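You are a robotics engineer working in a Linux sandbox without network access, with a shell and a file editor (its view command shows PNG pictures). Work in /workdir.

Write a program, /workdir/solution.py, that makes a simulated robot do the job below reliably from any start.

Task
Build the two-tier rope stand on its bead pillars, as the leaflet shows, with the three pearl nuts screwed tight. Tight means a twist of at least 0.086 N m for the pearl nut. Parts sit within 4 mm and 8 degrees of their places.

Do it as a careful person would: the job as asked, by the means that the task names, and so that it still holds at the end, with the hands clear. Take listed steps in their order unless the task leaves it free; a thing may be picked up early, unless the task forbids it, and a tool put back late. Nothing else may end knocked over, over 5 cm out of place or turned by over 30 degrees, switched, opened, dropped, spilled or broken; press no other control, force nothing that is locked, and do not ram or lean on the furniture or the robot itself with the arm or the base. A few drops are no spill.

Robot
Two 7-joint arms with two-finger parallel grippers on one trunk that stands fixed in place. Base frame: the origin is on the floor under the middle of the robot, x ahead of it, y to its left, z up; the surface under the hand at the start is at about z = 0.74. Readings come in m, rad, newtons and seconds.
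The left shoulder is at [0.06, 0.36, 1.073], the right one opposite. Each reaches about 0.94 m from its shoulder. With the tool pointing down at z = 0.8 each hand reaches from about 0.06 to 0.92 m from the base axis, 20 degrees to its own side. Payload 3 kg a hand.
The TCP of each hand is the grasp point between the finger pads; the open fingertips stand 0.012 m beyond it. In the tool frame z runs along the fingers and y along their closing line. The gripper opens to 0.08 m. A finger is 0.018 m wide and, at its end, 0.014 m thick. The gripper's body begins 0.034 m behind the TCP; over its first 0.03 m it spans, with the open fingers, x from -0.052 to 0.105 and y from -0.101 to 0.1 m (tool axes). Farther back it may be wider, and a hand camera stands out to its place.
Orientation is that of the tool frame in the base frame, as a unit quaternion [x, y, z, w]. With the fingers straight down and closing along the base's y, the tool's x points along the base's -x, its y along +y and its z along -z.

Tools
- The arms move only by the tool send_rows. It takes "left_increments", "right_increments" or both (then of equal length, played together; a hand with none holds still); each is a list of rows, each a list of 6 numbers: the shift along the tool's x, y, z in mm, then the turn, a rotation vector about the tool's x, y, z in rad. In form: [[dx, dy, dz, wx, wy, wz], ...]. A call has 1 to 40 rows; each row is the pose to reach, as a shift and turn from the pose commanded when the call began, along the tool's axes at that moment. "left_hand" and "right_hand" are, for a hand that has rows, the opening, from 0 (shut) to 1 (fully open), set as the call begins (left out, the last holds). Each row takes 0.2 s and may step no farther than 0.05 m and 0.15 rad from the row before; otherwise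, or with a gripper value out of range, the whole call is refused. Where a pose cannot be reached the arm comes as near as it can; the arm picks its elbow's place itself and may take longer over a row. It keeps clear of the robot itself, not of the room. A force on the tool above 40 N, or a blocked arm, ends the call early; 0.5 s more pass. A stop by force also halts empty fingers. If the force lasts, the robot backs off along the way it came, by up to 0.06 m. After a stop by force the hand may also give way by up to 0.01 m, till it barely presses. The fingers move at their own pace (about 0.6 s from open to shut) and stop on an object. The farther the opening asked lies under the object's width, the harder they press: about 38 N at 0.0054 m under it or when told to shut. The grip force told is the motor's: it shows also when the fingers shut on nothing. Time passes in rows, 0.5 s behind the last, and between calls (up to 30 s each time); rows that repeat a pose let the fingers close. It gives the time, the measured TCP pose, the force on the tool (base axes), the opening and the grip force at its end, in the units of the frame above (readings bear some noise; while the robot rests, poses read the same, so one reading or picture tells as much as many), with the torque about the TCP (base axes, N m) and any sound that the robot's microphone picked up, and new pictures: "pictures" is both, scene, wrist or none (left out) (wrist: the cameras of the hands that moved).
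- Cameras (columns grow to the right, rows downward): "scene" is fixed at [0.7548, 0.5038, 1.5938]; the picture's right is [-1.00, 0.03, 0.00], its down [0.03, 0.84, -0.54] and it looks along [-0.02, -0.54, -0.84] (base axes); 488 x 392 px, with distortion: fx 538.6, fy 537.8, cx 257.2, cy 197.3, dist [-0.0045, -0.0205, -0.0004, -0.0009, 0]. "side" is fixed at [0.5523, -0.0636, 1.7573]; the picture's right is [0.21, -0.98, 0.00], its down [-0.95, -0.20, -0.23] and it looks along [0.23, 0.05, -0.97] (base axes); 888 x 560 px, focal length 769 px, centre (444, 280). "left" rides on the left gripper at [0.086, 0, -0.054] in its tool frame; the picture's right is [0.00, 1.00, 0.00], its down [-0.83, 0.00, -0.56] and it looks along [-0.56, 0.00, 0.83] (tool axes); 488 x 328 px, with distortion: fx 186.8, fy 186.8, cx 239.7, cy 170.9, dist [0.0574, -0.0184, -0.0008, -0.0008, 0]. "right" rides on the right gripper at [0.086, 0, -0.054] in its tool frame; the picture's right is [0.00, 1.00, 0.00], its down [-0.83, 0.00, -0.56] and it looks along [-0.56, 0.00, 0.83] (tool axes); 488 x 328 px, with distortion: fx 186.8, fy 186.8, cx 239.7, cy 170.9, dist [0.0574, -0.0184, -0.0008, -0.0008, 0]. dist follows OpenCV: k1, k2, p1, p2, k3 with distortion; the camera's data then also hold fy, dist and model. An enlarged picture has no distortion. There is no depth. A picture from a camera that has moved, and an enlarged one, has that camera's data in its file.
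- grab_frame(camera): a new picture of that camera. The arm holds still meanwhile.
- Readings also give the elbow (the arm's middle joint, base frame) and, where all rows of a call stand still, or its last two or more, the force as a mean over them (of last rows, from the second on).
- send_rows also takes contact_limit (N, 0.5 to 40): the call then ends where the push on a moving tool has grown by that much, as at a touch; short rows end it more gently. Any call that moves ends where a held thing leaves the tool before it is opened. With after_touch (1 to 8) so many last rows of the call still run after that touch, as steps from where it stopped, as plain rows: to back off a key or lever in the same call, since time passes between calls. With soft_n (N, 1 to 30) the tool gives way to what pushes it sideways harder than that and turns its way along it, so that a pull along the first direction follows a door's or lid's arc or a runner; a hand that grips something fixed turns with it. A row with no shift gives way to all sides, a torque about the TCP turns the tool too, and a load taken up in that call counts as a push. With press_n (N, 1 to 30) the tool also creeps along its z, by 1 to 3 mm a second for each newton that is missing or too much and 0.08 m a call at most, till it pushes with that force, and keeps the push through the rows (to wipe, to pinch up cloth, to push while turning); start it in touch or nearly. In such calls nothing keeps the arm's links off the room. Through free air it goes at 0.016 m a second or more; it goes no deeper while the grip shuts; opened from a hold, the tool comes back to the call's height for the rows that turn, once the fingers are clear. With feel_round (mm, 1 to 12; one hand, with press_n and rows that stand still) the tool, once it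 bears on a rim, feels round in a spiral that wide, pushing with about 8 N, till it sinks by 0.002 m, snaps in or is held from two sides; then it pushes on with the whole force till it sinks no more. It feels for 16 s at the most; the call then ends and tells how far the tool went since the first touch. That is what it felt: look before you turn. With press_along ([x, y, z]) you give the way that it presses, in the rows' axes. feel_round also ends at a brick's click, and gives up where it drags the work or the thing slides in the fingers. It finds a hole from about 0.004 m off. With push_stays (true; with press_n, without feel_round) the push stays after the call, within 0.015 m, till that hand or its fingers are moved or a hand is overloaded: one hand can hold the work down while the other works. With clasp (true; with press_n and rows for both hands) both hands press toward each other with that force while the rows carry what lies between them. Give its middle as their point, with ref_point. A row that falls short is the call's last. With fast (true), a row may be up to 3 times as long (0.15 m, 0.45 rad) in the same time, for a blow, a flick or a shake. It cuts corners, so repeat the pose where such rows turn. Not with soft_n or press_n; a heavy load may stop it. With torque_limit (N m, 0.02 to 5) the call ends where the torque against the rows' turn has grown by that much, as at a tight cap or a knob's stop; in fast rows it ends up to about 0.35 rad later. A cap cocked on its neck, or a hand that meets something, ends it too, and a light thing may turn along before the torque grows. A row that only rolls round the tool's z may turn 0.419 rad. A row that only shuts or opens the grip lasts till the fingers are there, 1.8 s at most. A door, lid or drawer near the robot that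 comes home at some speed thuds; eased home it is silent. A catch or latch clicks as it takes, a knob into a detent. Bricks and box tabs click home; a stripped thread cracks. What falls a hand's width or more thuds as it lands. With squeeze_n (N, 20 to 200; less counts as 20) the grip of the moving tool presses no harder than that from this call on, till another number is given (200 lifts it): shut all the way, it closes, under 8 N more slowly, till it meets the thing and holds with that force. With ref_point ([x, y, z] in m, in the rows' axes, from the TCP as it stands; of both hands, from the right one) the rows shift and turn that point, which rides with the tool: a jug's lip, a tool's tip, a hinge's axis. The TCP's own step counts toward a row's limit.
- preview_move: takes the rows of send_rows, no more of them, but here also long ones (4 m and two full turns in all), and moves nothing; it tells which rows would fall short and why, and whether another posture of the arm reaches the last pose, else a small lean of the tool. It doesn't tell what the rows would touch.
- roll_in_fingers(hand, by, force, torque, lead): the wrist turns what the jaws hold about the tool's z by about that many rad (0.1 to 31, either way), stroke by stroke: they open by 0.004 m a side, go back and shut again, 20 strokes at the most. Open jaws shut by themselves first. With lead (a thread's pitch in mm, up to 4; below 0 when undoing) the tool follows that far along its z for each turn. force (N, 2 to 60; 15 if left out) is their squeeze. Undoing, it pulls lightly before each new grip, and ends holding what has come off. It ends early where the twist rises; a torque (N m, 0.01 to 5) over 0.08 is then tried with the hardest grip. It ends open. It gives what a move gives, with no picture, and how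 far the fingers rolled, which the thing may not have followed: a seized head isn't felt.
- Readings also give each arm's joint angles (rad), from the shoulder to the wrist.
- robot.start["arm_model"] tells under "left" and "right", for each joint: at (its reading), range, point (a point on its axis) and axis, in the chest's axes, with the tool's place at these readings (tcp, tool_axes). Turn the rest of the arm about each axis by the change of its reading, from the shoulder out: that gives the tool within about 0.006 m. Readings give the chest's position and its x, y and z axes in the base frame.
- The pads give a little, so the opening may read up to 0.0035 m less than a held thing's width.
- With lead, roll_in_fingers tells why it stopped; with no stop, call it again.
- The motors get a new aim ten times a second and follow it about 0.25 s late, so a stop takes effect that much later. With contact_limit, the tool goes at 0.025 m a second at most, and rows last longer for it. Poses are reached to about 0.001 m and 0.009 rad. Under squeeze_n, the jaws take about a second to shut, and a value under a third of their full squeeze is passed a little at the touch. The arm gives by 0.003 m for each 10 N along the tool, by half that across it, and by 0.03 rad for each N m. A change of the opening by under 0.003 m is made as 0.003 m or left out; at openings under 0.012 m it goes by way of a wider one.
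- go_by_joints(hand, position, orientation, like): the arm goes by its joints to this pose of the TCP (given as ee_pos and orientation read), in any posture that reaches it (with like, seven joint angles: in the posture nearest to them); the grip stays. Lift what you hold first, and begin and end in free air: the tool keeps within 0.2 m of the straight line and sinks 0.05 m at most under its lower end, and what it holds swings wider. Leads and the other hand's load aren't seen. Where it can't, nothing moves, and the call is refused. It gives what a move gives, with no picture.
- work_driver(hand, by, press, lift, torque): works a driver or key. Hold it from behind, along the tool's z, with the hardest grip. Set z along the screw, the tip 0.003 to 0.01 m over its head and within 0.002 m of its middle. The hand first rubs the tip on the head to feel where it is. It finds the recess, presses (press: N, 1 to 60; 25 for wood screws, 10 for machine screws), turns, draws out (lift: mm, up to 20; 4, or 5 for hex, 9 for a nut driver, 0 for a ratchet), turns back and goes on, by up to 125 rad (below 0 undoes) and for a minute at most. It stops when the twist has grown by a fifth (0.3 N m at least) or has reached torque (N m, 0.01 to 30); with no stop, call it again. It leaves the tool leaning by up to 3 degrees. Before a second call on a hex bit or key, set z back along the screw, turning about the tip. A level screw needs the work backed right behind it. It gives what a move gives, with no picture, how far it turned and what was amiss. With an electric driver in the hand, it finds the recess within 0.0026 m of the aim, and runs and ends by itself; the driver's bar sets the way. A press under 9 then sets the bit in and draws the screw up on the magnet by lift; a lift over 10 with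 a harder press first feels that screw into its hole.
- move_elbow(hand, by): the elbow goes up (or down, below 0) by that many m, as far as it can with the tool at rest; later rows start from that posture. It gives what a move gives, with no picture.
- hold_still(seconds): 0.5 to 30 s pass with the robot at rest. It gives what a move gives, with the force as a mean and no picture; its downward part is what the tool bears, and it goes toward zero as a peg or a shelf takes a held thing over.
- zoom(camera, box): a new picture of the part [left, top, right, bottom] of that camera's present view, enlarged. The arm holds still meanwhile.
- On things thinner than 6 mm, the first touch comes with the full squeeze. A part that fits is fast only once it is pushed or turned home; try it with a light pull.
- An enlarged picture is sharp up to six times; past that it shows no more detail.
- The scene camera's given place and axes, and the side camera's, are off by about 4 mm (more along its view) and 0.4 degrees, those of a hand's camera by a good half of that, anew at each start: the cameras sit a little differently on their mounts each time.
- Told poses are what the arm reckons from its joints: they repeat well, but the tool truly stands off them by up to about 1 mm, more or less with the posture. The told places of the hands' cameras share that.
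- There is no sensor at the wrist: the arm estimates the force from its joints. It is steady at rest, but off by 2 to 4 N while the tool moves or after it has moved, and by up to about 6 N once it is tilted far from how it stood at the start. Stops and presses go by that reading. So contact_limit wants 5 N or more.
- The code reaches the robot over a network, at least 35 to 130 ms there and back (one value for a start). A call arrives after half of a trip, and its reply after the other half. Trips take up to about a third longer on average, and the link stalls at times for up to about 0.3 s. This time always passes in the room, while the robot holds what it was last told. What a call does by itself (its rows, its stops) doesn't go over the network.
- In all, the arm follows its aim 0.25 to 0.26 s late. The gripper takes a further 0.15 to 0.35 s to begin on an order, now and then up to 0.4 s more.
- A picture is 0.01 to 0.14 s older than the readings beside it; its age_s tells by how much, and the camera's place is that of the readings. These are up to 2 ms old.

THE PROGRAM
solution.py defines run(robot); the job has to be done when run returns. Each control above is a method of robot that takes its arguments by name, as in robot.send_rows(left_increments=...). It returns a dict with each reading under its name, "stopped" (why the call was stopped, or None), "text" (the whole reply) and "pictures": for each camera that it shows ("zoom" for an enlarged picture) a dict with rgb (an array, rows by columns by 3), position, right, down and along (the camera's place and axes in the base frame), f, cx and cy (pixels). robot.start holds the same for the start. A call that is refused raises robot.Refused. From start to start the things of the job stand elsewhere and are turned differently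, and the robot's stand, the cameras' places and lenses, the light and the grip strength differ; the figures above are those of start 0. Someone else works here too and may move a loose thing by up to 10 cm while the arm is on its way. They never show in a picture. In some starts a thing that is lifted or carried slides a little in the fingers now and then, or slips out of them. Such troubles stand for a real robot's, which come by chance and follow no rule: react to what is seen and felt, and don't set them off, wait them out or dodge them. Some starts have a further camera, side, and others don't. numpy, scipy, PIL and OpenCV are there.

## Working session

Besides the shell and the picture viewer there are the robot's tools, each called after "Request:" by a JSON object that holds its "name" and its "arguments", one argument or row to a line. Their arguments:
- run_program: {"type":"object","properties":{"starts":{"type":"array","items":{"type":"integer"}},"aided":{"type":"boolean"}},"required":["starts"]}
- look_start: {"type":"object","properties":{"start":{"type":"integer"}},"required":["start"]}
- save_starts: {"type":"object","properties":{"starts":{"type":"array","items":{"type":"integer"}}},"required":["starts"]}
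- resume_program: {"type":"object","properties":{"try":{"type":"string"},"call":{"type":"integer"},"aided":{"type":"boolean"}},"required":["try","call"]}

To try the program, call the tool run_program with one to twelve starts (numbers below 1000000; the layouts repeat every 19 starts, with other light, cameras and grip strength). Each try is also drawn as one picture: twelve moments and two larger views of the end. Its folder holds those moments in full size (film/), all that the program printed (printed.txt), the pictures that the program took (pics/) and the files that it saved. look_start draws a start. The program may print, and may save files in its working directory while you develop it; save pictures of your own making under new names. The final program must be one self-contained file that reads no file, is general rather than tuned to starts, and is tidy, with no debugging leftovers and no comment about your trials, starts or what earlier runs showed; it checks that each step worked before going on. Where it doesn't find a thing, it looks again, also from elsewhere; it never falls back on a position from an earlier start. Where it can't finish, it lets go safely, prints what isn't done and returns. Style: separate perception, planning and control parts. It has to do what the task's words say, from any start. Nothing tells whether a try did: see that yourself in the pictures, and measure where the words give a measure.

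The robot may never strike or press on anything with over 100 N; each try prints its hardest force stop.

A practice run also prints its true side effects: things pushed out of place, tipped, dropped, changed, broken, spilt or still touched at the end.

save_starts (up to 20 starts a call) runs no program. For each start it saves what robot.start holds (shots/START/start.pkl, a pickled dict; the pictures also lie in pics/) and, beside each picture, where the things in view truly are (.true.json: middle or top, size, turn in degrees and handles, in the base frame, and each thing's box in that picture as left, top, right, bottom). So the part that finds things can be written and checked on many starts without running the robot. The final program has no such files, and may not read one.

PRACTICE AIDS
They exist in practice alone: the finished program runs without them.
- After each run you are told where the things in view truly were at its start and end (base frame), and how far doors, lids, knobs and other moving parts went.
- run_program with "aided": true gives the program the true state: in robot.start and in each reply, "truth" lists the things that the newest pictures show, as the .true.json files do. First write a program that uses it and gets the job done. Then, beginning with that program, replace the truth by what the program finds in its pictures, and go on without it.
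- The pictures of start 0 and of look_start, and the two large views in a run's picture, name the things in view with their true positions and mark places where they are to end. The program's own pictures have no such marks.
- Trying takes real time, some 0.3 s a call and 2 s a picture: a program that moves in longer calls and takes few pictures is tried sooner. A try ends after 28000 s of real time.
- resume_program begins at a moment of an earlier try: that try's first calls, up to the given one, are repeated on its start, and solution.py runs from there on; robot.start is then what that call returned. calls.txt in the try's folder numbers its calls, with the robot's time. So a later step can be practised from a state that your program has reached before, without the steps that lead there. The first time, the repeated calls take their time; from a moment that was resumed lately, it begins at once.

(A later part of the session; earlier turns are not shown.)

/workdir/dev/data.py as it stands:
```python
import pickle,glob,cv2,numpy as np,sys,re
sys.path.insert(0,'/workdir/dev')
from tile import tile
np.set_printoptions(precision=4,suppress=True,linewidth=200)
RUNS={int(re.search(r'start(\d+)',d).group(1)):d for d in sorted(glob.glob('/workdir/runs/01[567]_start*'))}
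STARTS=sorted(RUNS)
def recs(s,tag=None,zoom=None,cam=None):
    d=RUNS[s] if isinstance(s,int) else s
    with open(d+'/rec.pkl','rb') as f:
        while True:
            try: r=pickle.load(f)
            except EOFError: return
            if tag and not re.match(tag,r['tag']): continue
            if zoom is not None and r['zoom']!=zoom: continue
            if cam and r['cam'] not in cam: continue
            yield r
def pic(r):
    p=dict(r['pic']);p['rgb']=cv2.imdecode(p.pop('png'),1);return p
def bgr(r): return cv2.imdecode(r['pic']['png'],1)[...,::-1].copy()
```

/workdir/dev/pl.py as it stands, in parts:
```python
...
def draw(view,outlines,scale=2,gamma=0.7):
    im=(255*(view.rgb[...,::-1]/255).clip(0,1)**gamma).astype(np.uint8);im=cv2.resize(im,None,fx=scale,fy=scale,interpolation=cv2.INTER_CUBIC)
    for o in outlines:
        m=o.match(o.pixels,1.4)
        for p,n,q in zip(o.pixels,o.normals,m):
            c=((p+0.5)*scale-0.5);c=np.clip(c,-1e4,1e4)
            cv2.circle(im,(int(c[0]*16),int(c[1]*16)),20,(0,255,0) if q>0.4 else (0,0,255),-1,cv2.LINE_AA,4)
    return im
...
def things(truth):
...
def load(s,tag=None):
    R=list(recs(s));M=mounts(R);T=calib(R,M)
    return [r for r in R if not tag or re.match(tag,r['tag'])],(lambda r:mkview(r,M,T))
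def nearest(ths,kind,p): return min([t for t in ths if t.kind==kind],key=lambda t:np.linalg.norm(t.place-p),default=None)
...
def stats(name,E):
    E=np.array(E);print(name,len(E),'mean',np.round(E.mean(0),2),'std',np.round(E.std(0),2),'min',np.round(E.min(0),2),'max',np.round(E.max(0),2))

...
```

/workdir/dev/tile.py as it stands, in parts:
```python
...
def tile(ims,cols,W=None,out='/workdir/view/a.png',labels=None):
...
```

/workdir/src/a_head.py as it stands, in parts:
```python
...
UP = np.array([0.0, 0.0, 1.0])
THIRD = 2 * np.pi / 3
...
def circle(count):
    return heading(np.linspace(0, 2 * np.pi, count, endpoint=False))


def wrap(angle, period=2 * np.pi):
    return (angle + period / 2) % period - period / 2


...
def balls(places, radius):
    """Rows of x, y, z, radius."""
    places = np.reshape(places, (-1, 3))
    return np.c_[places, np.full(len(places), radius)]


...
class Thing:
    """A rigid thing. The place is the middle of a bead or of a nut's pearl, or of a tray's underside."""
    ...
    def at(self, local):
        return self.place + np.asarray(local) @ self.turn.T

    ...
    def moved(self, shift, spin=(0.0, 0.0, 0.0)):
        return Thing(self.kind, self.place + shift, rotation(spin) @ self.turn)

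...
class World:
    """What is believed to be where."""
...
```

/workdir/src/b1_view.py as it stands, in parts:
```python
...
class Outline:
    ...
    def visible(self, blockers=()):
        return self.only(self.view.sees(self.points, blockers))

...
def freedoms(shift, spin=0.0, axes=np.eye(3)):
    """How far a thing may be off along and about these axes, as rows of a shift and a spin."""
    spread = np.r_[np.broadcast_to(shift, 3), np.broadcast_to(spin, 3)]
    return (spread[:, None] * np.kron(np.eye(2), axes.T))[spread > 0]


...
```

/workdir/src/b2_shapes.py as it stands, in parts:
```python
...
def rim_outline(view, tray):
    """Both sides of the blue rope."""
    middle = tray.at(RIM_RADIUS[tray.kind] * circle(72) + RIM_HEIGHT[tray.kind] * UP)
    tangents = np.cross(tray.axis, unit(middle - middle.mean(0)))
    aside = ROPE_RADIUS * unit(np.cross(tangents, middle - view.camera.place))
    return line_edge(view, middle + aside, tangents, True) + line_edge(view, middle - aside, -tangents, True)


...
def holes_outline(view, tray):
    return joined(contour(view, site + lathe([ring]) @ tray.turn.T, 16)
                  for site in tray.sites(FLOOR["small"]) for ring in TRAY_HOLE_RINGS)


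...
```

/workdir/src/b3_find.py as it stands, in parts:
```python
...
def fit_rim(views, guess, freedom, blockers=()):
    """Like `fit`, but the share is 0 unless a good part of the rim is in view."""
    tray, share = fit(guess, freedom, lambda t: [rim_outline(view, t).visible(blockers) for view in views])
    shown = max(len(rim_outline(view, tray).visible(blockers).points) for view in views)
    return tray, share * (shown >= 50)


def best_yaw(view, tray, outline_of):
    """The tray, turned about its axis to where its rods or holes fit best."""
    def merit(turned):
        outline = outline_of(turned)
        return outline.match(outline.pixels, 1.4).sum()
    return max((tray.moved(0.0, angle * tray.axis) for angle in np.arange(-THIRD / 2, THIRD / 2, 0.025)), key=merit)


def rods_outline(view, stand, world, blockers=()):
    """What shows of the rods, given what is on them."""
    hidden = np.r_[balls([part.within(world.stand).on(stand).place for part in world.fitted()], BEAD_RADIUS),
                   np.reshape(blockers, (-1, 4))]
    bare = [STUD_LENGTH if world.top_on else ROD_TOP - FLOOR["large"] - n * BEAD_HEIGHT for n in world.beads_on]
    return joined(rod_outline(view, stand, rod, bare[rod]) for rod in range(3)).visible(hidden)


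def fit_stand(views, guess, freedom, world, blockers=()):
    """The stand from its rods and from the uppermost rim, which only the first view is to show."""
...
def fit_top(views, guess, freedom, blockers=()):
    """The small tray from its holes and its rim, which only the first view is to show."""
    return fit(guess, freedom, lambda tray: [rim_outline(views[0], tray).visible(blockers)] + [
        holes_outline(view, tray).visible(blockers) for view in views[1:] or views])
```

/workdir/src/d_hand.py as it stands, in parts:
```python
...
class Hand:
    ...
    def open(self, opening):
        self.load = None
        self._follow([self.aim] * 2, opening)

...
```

View /workdir/view/a.png

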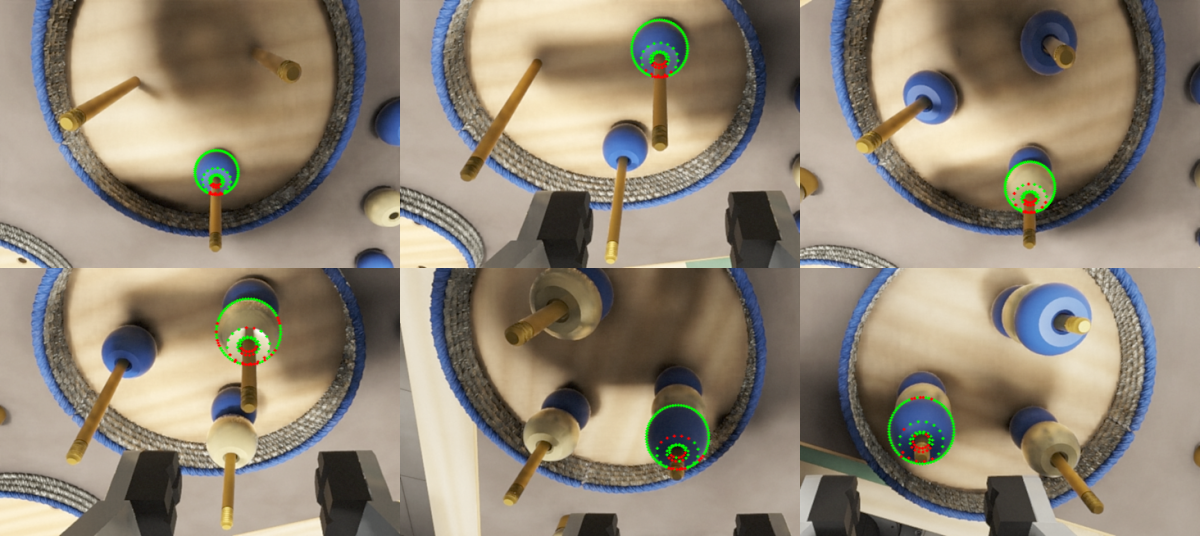

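```bash
cd /workdir; ls runs | head -30 | tr '\n' ' '; echo; cat dev/e8.py | cut -c1-220; for d in runs/01[1-4]_*; do echo $d; tail -n 32 $d/log.txt | cut -c1-200; done | tail -n 75
```

```text
002_start4 003_start8 004_start8 005_start8 006_start8 007_start8 008_start8 009_start8 010_start8 011_start8 012_start8 013_start8 014_start9 015_start9 016_start0 016_start1 016_start2 016_start3 016_start5 016_start6 017_start10 017_start11 017_start12 017_start13 017_start14 017_start15 017_start16 017_start17 017_start18 017_start20 
def tl(r): log('   TRUTH',[(t['name'][:5],t['centre'],t['yaw']) for t in r['truth'] if ('nut' in t['name'] or 'large' in t['name']) and t['centre'][2]>0.8])
def roll(A,a,n=1,dz=0,hold=0,**kw):
    rows=[[0,0,dz*k/n,0,0,a*k/n] for k in range(1,n+1)];rows+=[rows[-1]]*hold
    r=A.r.send_rows(right_increments=rows,**kw);A.take(r)
    A.cp=A.cp+A.cR[:,2]*dz/1000;A.cR=A.cR@Rot.from_rotvec([0,0,a]).as_matrix();A.show(r)
    if r['stopped']:
        y=Rot.from_matrix(A.cR.T@A.R).as_rotvec()[2];A.cR=A.cR@Rot.from_rotvec([0,0,y]).as_matrix()
    return r
def yaw(R): return np.degrees(np.arctan2(-R.R[1,0],-R.R[0,0]))
def back(R,P):
    R.go(R.cp+[0,0,0.002],hand=0.42,hold=2);R.go(R.cp+[0,0,0.008]);R.sync();R.go(P+[0,0,0.008],ori(yaw(R),0))
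    n=np.radians((190-yaw(R))%360);roll(R,-n,int(np.ceil(n/0.4)));R.sync();R.go(P,ori(190,0));R.go(hand=0,hold=1,squeeze_n=40)
def run(robot):
    R=Arm(robot,'right');P=np.array([0.678,-0.072,0.875])
    back(R,P);used=0
    for lim in [0.03,0.03,0.05,0.05,0.08,0.08,0.12,0.12,0.2,0.2,0.3,0.3]:
        if used>3.6: back(R,P);used=0
        y0=yaw(R);log('LIM',lim)
        r=roll(R,1.2,10,torque_limit=lim,press_n=10,push_stays=True,pictures='scene');tl(r)
        d=np.radians((y0-yaw(R)+10)%360-10);used+=d;log('   turned',round(d,3))
        if 'crack' in r['text']: break
right joints allow a turn about the tool's z of: [0.524, -6.109]
chest position: [-0.0002, -0.0001, 1.0729]
chest axes: [[1.0, 0.0, 0.0001], [0.0, 1.0, 0.0], [-0.0001, 0.0, 1.0]]
runs/012_start8
LIM 0.08
right wall 90 t 408.8 p [ 0.6783 -0.072   0.8749] err [ 0.3  0.  -0.1] [-1.000e+00 -3.000e+00  1.192e+03] f [-0.6 -0.6  1.8] tq [ 0.18 -0.22 -0.13] w 0.0241 28.9 q [0.127, 0.67, 0.358, 1.667, -0.293, 
   TRUTH [('large', [0.698, -0.033, 0.801], -87.0), ('pearl', [0.678, -0.073, 0.861], 163.0)]
   turned 0.008
LIM 0.08
right wall 95 t 409.7 p [ 0.6783 -0.072   0.8748] err [ 0.3  0.  -0.2] [-1.00e+00 -5.00e+00  1.19e+03] f [-1.3  0.  -0.1] tq [ 0.16 -0.13 -0.03] w 0.0241 29.0 q [0.129, 0.668, 0.356, 1.667, -0.291, 0.
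   TRUTH [('large', [0.698, -0.033, 0.801], -87.0), ('pearl', [0.678, -0.073, 0.861], 163.0)]
   turned 0.01
LIM 0.12
right wall 100 t 410.6 p [ 0.6785 -0.0723  0.8746] err [ 0.5 -0.3 -0.4] [-1.000e+00 -3.000e+00  1.188e+03] f [-0.1 -0.9  0.2] tq [ 0.11 -0.02 -0.14] w 0.0241 28.9 q [0.131, 0.668, 0.354, 1.667, -0.29,
   TRUTH [('large', [0.698, -0.033, 0.801], -87.0), ('pearl', [0.678, -0.073, 0.861], 163.0)]
   turned 0.012
LIM 0.12
right wall 104 t 411.5 p [ 0.6785 -0.0722  0.8745] err [ 0.5 -0.2 -0.5] [-1.000e+00 -5.000e+00  1.192e+03] f [ 0.3 -0.1  1.2] tq [ 0.43 -0.01 -0.19] w 0.0241 28.8 q [0.133, 0.668, 0.353, 1.669, -0.29,
   TRUTH [('large', [0.698, -0.033, 0.801], -87.0), ('pearl', [0.678, -0.073, 0.861], 162.0)]
   turned 0.008
LIM 0.2
right wall 109 t 412.4 p [ 0.6785 -0.0723  0.8745] err [ 0.5 -0.3 -0.5] [  -3.   -5. 1190.] f [ 0.8 -0.2  0.5] tq [ 0.08  0.15 -0.1 ] w 0.0241 29.0 q [0.134, 0.668, 0.351, 1.669, -0.288, 0.852, -1.236
   TRUTH [('large', [0.698, -0.033, 0.801], -87.0), ('pearl', [0.678, -0.073, 0.861], 162.0)]
   turned 0.01
LIM 0.2
right wall 114 t 413.3 p [ 0.6785 -0.0723  0.8744] err [ 0.5 -0.3 -0.6] [  -3.   -5. 1193.] f [ 0.2 -0.6  1.3] tq [ 0.23 -0.28 -0.02] w 0.0241 29.0 q [0.134, 0.668, 0.351, 1.669, -0.288, 0.852, -1.23]
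   TRUTH [('large', [0.698, -0.033, 0.801], -87.0), ('pearl', [0.678, -0.073, 0.861], 162.0)]
   turned 0.007
LIM 0.3
right wall 119 t 414.2 p [ 0.6786 -0.0724  0.8744] err [ 0.6 -0.4 -0.6] [  -3.   -5. 1184.] f [-0.3 -1.9  1.7] tq [ 0.34 -0.12  0.14] w 0.0241 28.9 q [0.136, 0.667, 0.347, 1.669, -0.286, 0.85, -1.215]
   TRUTH [('large', [0.698, -0.033, 0.801], -87.0), ('pearl', [0.678, -0.073, 0.861], 162.0)]
   turned 0.016
LIM 0.3
right wall 138 t 418.1 p [ 0.6791 -0.0711  0.8717] err [ 1.1  0.9 -3.3] [  6. -11.  11.] f [-2.1 -1.1  7.5] tq [0.1  0.02 0.02] w 0.0242 28.9 q [0.323, 0.644, 0.131, 1.676, -0.106, 0.815, -0.131] None
   TRUTH [('large', [0.698, -0.033, 0.801], -87.0), ('pearl', [0.678, -0.073, 0.861], 160.0)]
   turned 1.189
runs/013_start8
right wall 337 t 476.0 p [ 0.678  -0.0732  0.8738] err [ 0.  -0.2 -6.2] [4. 1. 0.] f [-0.5  0.   0. ] tq [ 0.19 -0.07  0.02] w 0.0339 0.0 q [-0.017, 0.717, 0.532, 1.658, -0.438, 0.888, -2.131] None ["
right wall 338 t 476.8 p [ 0.678 -0.073  0.882] err [ 0.  0. -6.] [ 4. -1.  0.] f [ 0.7 -0.5  0.5] tq [ 0.27  0.14 -0.16] w 0.0339 0.0 q [-0.021, 0.703, 0.538, 1.658, -0.431, 0.901, -2.135] None ["rig
right wall 339 t 477.6 p [ 0.6783 -0.073   0.8829] err [ 0.3  0.  -0.1] [ 4. -1. -0.] f [ 0.9 -0.8  0.6] tq [ 0.28  0.27 -0.23] w 0.0339 0.0 q [-0.021, 0.702, 0.539, 1.658, -0.429, 0.902, -2.135] None
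right wall 340 t 478.7 p [ 0.6783 -0.0729  0.8832] err [0.3 0.1 0.2] [4. 2. 2.] f [-0.1 -0.7 -0.1] tq [ 0.44 -0.07 -0.16] w 0.0339 0.0 q [-0.042, 0.71, 0.565, 1.656, -0.454, 0.909, -2.274] None ["righ
right wall 340 t 479.5 p [ 0.6781 -0.0728  0.8749] err [ 0.1  0.2 -0.1] [-6. -3.  2.] f [-0.4 -0.6  2.1] tq [ 0.2  -0.07  0.08] w 0.0339 0.1 q [-0.03, 0.723, 0.553, 1.655, -0.468, 0.899, -2.262] None 
right wall 350 t 481.6 p [ 0.6782 -0.0733  0.8744] err [ 0.2 -0.3 -0.6] [-4. -2.  2.] f [ 0.  -0.9  1.3] tq [ 0.23 -0.12 -0.12] w 0.0244 17.5 q [-0.033, 0.723, 0.553, 1.656, -0.466, 0.899, -2.262] Non
FAST 3.2 0.12
right wall 364 t 483.3 p [ 0.678  -0.0736  0.8743] err [ 0.  -0.6 -0.7] [  -4.   -4. -165.] f [-1.7  0.2  1.1] tq [ 0.37 -0.13 -0.01] w 0.0244 17.3 q [-0.009, 0.712, 0.524, 1.66, -0.443, 0.888, -2.108
   TRUTH [('large', [0.699, -0.036, 0.801], -89.0), ('pearl', [0.678, -0.074, 0.861], -132.0)]
   turned 0.167
CONF 0.25 0.15
right wall 377 t 485.5 p [ 0.6781 -0.0735  0.8742] err [ 0.1 -0.5 -0.8] [  -5.   -7. -257.] f [-4.8 -4.4 11. ] tq [ 0.22 -0.04 -0.04] w 0.0244 17.3 q [0.03, 0.7, 0.476, 1.662, -0.405, 0.878, -1.873] N
   TRUTH [('large', [0.7, -0.036, 0.801], -89.0), ('pearl', [0.678, -0.074, 0.861], -147.0)]
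   turned 0.257
NIP 0.1 None
right wall 387 t 487.3 p [ 0.6783 -0.0734  0.8742] err [ 0.3 -0.4 -0.8] [ -6.  -6. -97.] f [-4.5 -3.7 11.2] tq [ 0.23 -0.02 -0.03] w 0.0244 16.7 q [0.044, 0.695, 0.459, 1.662, -0.389, 0.874, -1.784] N
   TRUTH [('large', [0.7, -0.036, 0.801], -89.0), ('pearl', [0.679, -0.074, 0.861], -152.0)]
   turned 0.097
right wall 390 t 488.6 p [ 0.6785 -0.0731  0.8732] err [ 0.5 -0.1 -6.8] [-6. -6. -0.] f [ 0.7 -0.7 -0.5] tq [ 0.33  0.04 -0.08] w 0.0335 0.0 q [0.044, 0.696, 0.459, 1.662, -0.391, 0.873, -1.784] None 
right wall 391 t 489.4 p [ 0.6784 -0.0735  0.8814] err [ 0.4 -0.5 -6.6] [-6. -6. -0.] f [-0.4 -1.3 -0.1] tq [ 0.27 -0.05 -0.09] w 0.0335 0.1 q [0.04, 0.682, 0.464, 1.663, -0.384, 0.885, -1.787] None [
right wall 391 t 490.3 p [ 0.6777 -0.073   0.8835] err [-0.3  0.   0.5] [-3.  3. -0.] f [-0.8 -1.4 -0.5] tq [ 0.28 -0.31  0.13] w 0.0335 0.1 q [0.037, 0.681, 0.469, 1.66, -0.377, 0.895, -1.792] None [
right wall 392 t 491.5 p [ 0.6782 -0.0729  0.8832] err [0.2 0.1 0.2] [ 7.  2. -6.] f [ 0.8 -0.8 -0.1] tq [0.15 0.08 0.05] w 0.0335 0.1 q [0.134, 0.653, 0.349, 1.667, -0.267, 0.869, -1.15] None ["right
right wall 393 t 492.3 p [ 0.6781 -0.0731  0.8749] err [ 0.1 -0.1 -0.1] [-3.  5. -0.] f [-0.2 -0.3  0.7] tq [0.18 0.   0.17] w 0.0335 0.1 q [0.141, 0.668, 0.342, 1.66, -0.278, 0.866, -1.147] None ["ri
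right wall 397 t 493.8 p [ 0.6782 -0.0731  0.8749] err [ 0.2 -0.1 -0.1] [-7. -5. -0.] f [ 0.6 -0.5  0.5] tq [ 0.08 -0.1   0.11] w 0.0241 29.5 q [0.145, 0.665, 0.339, 1.667, -0.284, 0.857, -1.141] None
REV -0.25 0.08
right wall 407 t 495.6 p [ 0.6782 -0.0731  0.8749] err [ 0.2 -0.1 -0.1] [-4. -2. 92.] f [ 0.  -2.3  1.7] tq [ 0.27 -0.01 -0.1 ] w 0.0241 29.4 q [0.129, 0.668, 0.356, 1.667, -0.297, 0.857, -1.227] stop
   TRUTH [('large', [0.7, -0.036, 0.801], -89.0), ('pearl', [0.678, -0.074, 0.861], -147.0)]
   turned -0.092
REV -0.25 0.12
right wall 419 t 497.9 p [ 0.6782 -0.0731  0.8749] err [ 0.2 -0.1 -0.1] [ -4.  -5. 254.] f [-3.7 -3.1 10.6] tq [ 0.16  0.21 -0.08] w 0.0241 28.5 q [0.093, 0.679, 0.401, 1.665, -0.337, 0.864, -1.457] N
   TRUTH [('large', [0.7, -0.036, 0.801], -89.0), ('pearl', [0.678, -0.074, 0.861], -133.0)]
   turned -0.254
runs/014_start9
[3]   1 2.2 l [0.72, 0.1502, 0.9502] w 0.08 0.0 f [0.6, 0.5, 0.0] q [0.2, 0.6, 0.1, 1.6, -0.1, 1.0, 0.3] {'left_hand': 1.0} 
[6]   5 4.9 l [0.519, 0.3299, 0.9796] w 0.08 0.0 f [1.6, -1.5, 0.1] q [0.0, -0.1, 0.0, 2.5, 0.0, 0.8, 0.1] {} 
[8]   6 7.0 r [0.7201, -0.1996, 0.9497] w 0.08 0.1 f [-1.8, -1.1, -0.2] q [0.2, 0.5, 0.1, 1.7, -0.0, 1.0, 0.3] {'right_hand': 1.0} 
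[11]   10 9.5 r [0.5199, -0.3301, 0.9796] w 0.08 0.0 f [-0.8, 1.0, -2.8] q [0.1, -0.1, -0.0, 2.5, 0.0, 0.8, 0.1] {} 
[12] spot [ 0.695 -0.029  0.749]
```

```bash
cd /workdir; cat > dev/t8.py <<'EOF'
exec(open('dev/pl.py').read())
import collections
E=collections.defaultdict(list);ims=[];rng=np.random.default_rng(0)
dy=lambda a,b:np.degrees(wrap(a.yaw-b.yaw,THIRD))
for s in STARTS:
    R,V=load(s,'survey|held_top|hover_(small|large)|studs')
    for i,r in enumerate(R):
        if r['zoom'] or r['cam']!='right': continue
        v=V(r);ths=things(r['truth']);st=nearest(ths,'large',0);top=nearest(ths,'small',0);W=World(0.749,st)
        if r['tag']=='survey' or r['tag'].startswith('hover'):
            if r['tag']!='hover_small':
                g=Thing('large',st.place+rng.normal(0,0.002,3));g,q0=fit_rim([v],g,freedoms(0.003));g=best_yaw(v,g,lambda t:rods_outline(v,t,W));t,q=fit_stand([v],g,freedoms([0.002,0.002,0.002],[0,0,0.02]),W)
                E[r['tag']+' large'].append(np.r_[(t.place-st.place)*1000,dy(t,st),q0,q])
            if r['tag']!='hover_large':
                g=Thing('small',top.place+rng.normal(0,0.002,3));g,q0=fit_rim([v],g,freedoms(0.003));g=best_yaw(v,g,lambda t:holes_outline(v,t).visible());t,q=fit_top([v],g,freedoms([0.002,0.002,0.002],[0,0,0.02]))
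                E[r['tag']+' small'].append(np.r_[(t.place-top.place)*1000,dy(t,top),q0,q])
        if r['tag']=='held_top' and st and top:
            zs=[V(x) for x in R[i+1:i+4]]
            g=top.moved(rng.normal(0,0.001,3),rng.normal(0,0.01,3))
            t,q=fit_top([v]+zs,g,freedoms(0.002,0.025))
            t1,q1=fit_top([v],g,freedoms(0.002,0.025))
            grid=np.mgrid[-6:7,-6:7,0:1].reshape(3,-1).T*0.012;grid=grid[np.linalg.norm(grid,axis=1)<0.072]
            bl=np.r_[balls(t.at(grid+0.01*UP),0.012),balls(t.at(0.069*circle(40)+0.011*UP),0.013)]
            g=st.moved(rng.normal(0,[0.0015,0.0015,0.0005]));o=rim_outline(v,g).visible(bl)
            u,qs=fit(g,freedoms([0.003,0.003,0.0007]),lambda x:[rim_outline(v,x).visible(bl)])
            E['held top'].append(np.r_[(t.place-top.place)*1000,dy(t,top),np.degrees(t.tilt),q]);E['held top wide'].append(np.r_[(t1.place-top.place)*1000,dy(t1,top),np.degrees(t1.tilt),q1])
            E['stand under'].append(np.r_[(u.place-st.place)*1000,len(o.points),qs]);E['rel'].append(np.r_[(u.place-st.place-t.place+top.place)*1000])
            if s in(0,5): ims+=[draw(v,[rim_outline(v,u).visible(bl),rim_outline(v,t).visible(),holes_outline(v,t).visible()],1),draw(zs[0],[holes_outline(zs[0],t).visible()],1),draw(zs[2],[holes_outline(zs[2],t).visible()],1)]
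for k in sorted(E): stats(str(k),E[k])
tile(ims[:6],3,488)
EOF
python dev/t8.py
```

```text
held top 17 mean [-0.55  0.68  1.07  0.06  0.41  0.73] std [0.4  0.6  0.52 0.37 0.19 0.03] min [-1.21 -0.43 -0.24 -0.66  0.16  0.65] max [0.47 1.98 1.84 0.62 0.86 0.77]
held top wide 17 mean [-0.19  0.57  1.02  0.07  0.33  0.57] std [0.37 0.5  0.47 0.35 0.14 0.02] min [-0.94 -0.34 -0.23 -0.56  0.12  0.53] max [0.59 1.46 1.67 0.65 0.78 0.61]
hover_large large 19 mean [ 0.1   0.48 -0.11 -0.06  0.82  0.73] std [0.51 0.41 0.47 0.15 0.01 0.01] min [-0.98 -0.1  -1.15 -0.32  0.78  0.69] max [0.9  1.23 0.99 0.2  0.85 0.75]
hover_small small 22 mean [ 0.39  0.05 -0.11  0.01  0.88  0.67] std [0.46 0.47 0.44 0.24 0.01 0.03] min [-0.6  -0.83 -0.76 -0.6   0.85  0.62] max [1.14 1.08 1.04 0.48 0.9  0.72]
rel 17 mean [ 0.6  -0.05 -0.98] std [0.53 0.46 0.62] min [-0.4  -0.74 -2.06] max [1.68 1.   0.31]
stand under 17 mean [ 0.06  0.63  0.08 64.88  0.85] std [0.58 0.54 0.33 1.91 0.02] min [-1.41 -0.34 -0.67 60.    0.81] max [ 0.94  1.55  0.67 69.    0.89]
survey large 19 mean [-0.3  -0.42  0.11 -0.    0.84  0.75] std [0.46 0.74 0.76 0.18 0.02 0.02] min [-0.97 -1.62 -1.24 -0.27  0.8   0.72] max [0.66 1.05 1.43 0.49 0.86 0.77]
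survey small 19 mean [ 0.53 -1.04 -0.99 -0.11  0.85  0.56] std [0.48 0.76 0.52 0.29 0.02 0.02] min [-0.24 -2.08 -2.24 -0.84  0.8   0.53] max [ 1.53  0.47 -0.07  0.29  0.88  0.59]
```

View /workdir/view/a.png

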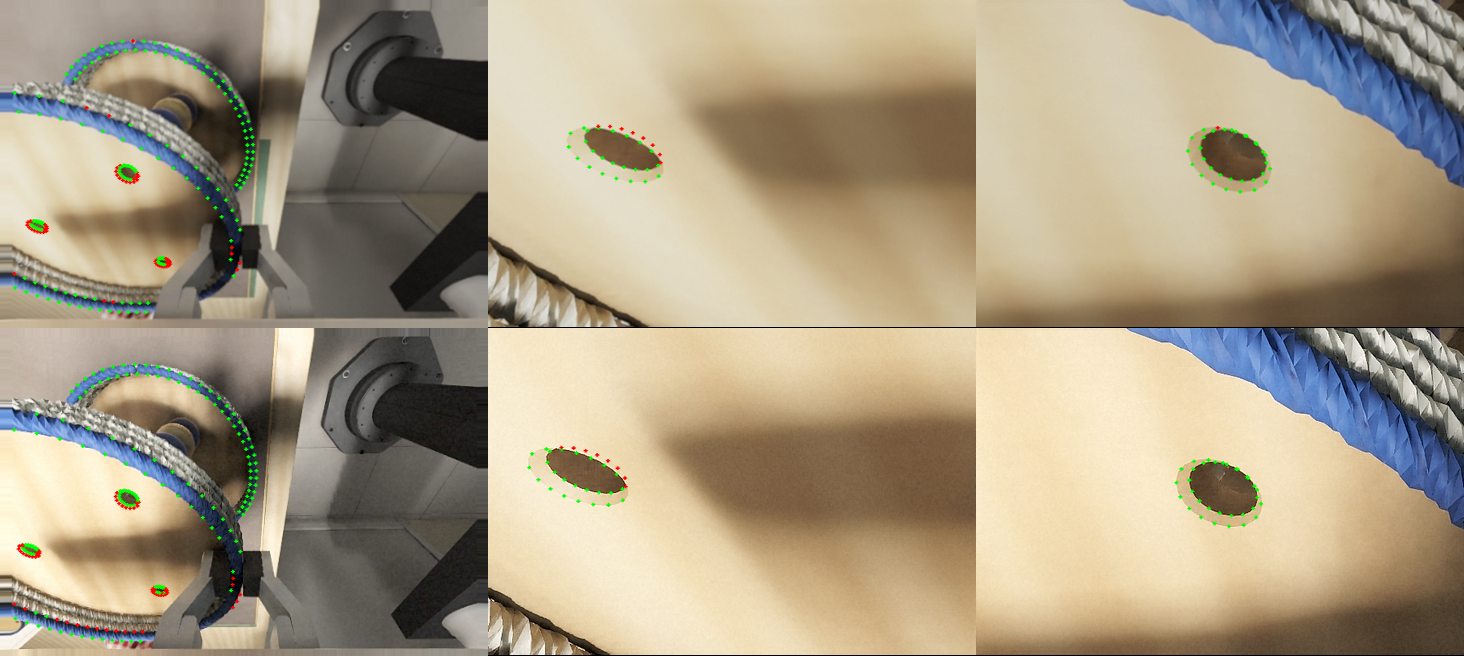

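```bash
cd /workdir; grep -l roll_in dev/e*.py; grep -h roll_in runs/0*/calls.txt | cut -c1-260 | sort | uniq -c | sort -rn | head; grep -h -i -E "rolled|twist" runs/00*/log.txt runs/00*/printed.txt runs/01[0-3]*/log.txt 2>/dev/null | cut -c1-520 | head -14; cat dev/e9.py | sed -n '1,200p' | grep -v '^def \(tl\|yaw\)' | tail -n 22 | cut -c1-200
```

```text
dev/e6.py
      5 134 355.4 s roll_in_fingers
      5 130 291.8 s roll_in_fingers
      5 126 261.0 s roll_in_fingers
      1 142 431.2 s roll_in_fingers
      1 142 244.3 s roll_in_fingers
      1 138 417.9 s roll_in_fingers
      1 138 241.8 s roll_in_fingers
      1 134 239.2 s roll_in_fingers
      1 130 236.6 s roll_in_fingers
      1 126 234.1 s roll_in_fingers
right t 234.1 p [ 0.6774 -0.0658  0.8723] err [ 0.4  3.3 -2.7] [-18.  -0.   0.] f [ 0.  -0.7  1.2] tq [0.3  0.1  0.05] w 0.0 0.0 q [0.44, 0.646, 0.007, 1.662, -0.003, 0.836, 0.443] the jaws are shut, and hold nothing ['fingers rolled: 0.0', 'strokes: 0', 'stopped: the jaws are shut, and hold nothing']
right t 236.6 p [ 0.6774 -0.0658  0.8723] err [ 0.4  3.3 -2.7] [-18.  -0.   0.] f [ 0.  -0.7  1.3] tq [0.31 0.1  0.05] w 0.0 0.0 q [0.44, 0.646, 0.007, 1.662, -0.003, 0.836, 0.443] the jaws are shut, and hold nothing ['fingers rolled: 0.0', 'strokes: 0', 'stopped: the jaws are shut, and hold nothing']
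right t 239.2 p [ 0.6774 -0.0658  0.8723] err [ 0.4  3.3 -2.7] [-18.  -0.   0.] f [ 0.  -0.7  1.2] tq [0.31 0.1  0.05] w 0.0 0.0 q [0.44, 0.646, 0.007, 1.662, -0.003, 0.836, 0.443] the jaws are shut, and hold nothing ['fingers rolled: 0.0', 'strokes: 0', 'stopped: the jaws are shut, and hold nothing']
right t 241.8 p [ 0.6774 -0.0658  0.8723] err [ 0.4  3.3 -2.7] [-18.  -0.   0.] f [ 0.1 -0.7  1.2] tq [0.31 0.09 0.05] w 0.0 0.0 q [0.44, 0.646, 0.007, 1.662, -0.003, 0.836, 0.443] the jaws are shut, and hold nothing ['fingers rolled: 0.0', 'strokes: 0', 'stopped: the jaws are shut, and hold nothing']
right t 244.3 p [ 0.6774 -0.0658  0.8723] err [ 0.4  3.3 -2.7] [-18.  -0.   0.] f [ 0.  -0.7  1.3] tq [0.3  0.09 0.05] w 0.0 0.0 q [0.44, 0.646, 0.007, 1.662, -0.003, 0.836, 0.443] the jaws are shut, and hold nothing ['fingers rolled: 0.0', 'strokes: 0', 'stopped: the jaws are shut, and hold nothing']
right t 261.0 p [ 0.6774 -0.0689  0.8782] err [-0.1  0.  -1.9] [  6.   4. -10.] f [0.6 0.  0.1] tq [ 0.27  0.15 -0.13] w 0.0382 0.0 q [0.417, 0.634, 0.024, 1.665, -0.014, 0.846, 0.452] None ['fingers rolled: 6.283', 'strokes: 4']
right t 291.8 p [ 0.678  -0.0696  0.8761] err [ 0.5 -0.7 -4. ] [ 6.  4. -4.] f [0.  0.4 1.5] tq [ 0.27 -0.04  0.05] w 0.0384 0.1 q [0.401, 0.637, 0.044, 1.665, -0.03, 0.843, 0.454] None ['fingers rolled: 6.283', 'strokes: 4']
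right t 355.4 p [ 0.6765 -0.0708  0.8725] err [-1.  -1.9 -7.6] [  8.   3. 701.] f [-1.  -1.4 -0.7] tq [ 0.35  0.02 -0.02] w 0.0381 0.0 q [0.304, 0.644, 0.155, 1.674, -0.119, 0.836, -0.199] None ['fingers rolled: 14.992', 'strokes: 7']
right t 417.9 p [ 0.6638 -0.0687  0.8713] err [-13.7   0.2  -8.8] [  19.   13. 1545.] f [ 0.2 -0.8 -1.3] tq [ 0.24 -0.01 -0.02] w 0.0381 0.1 q [0.157, 0.646, 0.332, 1.707, -0.25, 0.846, -0.953] None ['fingers rolled: 8.988', 'strokes: 8']
right t 431.2 p [ 0.6626 -0.0678  0.8712] err [-14.9   1.1  -8.9] [  21.   14. 1277.] f [-0.3 -0.7  1.4] tq [ 0.07 -0.09  0.06] w 0.0381 0.1 q [0.197, 0.635, 0.286, 1.714, -0.206, 0.838, -0.712] the twist at the wrist rose to the torque asked for ['fingers rolled: 0.157', 'strokes: 2', 'stopped: the twist at the wrist rose to the torque asked for']
    r=R.r.send_rows(right_increments=rows,press_n=10,pictures='scene',**kw);R.take(r);R.show(r);tl(r)
    log('   turned',round(np.radians((y0-yaw(R)+180)%360-180),3));R.cR=ori(yaw(R),0);return r['stopped']
def run(robot):
    R=Arm(robot,'right');P=np.array([0.678,-0.073,0.875])
    back(R,P,20)
    for lim in [0.14,0.18,0.22,0.26]:
        if not tw(R,0.25,5,lim,'FWD'): break
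    back(R,P,60)
    for lim in [0.08,0.12,0.16,0.2,0.25,0.3]:
        if not tw(R,-0.25,5,lim,'REV'): break
    tw(R,-1.2,3,None,'UNDO')
    back(R,P,20,170)
    tw(R,3.2,8,0.12,'FAST')
    back(R,P,60)
    for lim in [0.08,0.12,0.16,0.2,0.25,0.3]:
        if not tw(R,-0.25,5,lim,'REV'): break
    tw(R,-0.8,2,None,'UNDO')
    back(R,P,20,170)
    tw(R,3.2,8,0.12,'FAST');tw(R,0.25,5,0.15,'CONF');tw(R,0.1,3,None,'NIP')
    back(R,P,60)
    for lim in [0.08,0.12,0.16,0.2,0.25,0.3]:
        if not tw(R,-0.25,5,lim,'REV'): break
```

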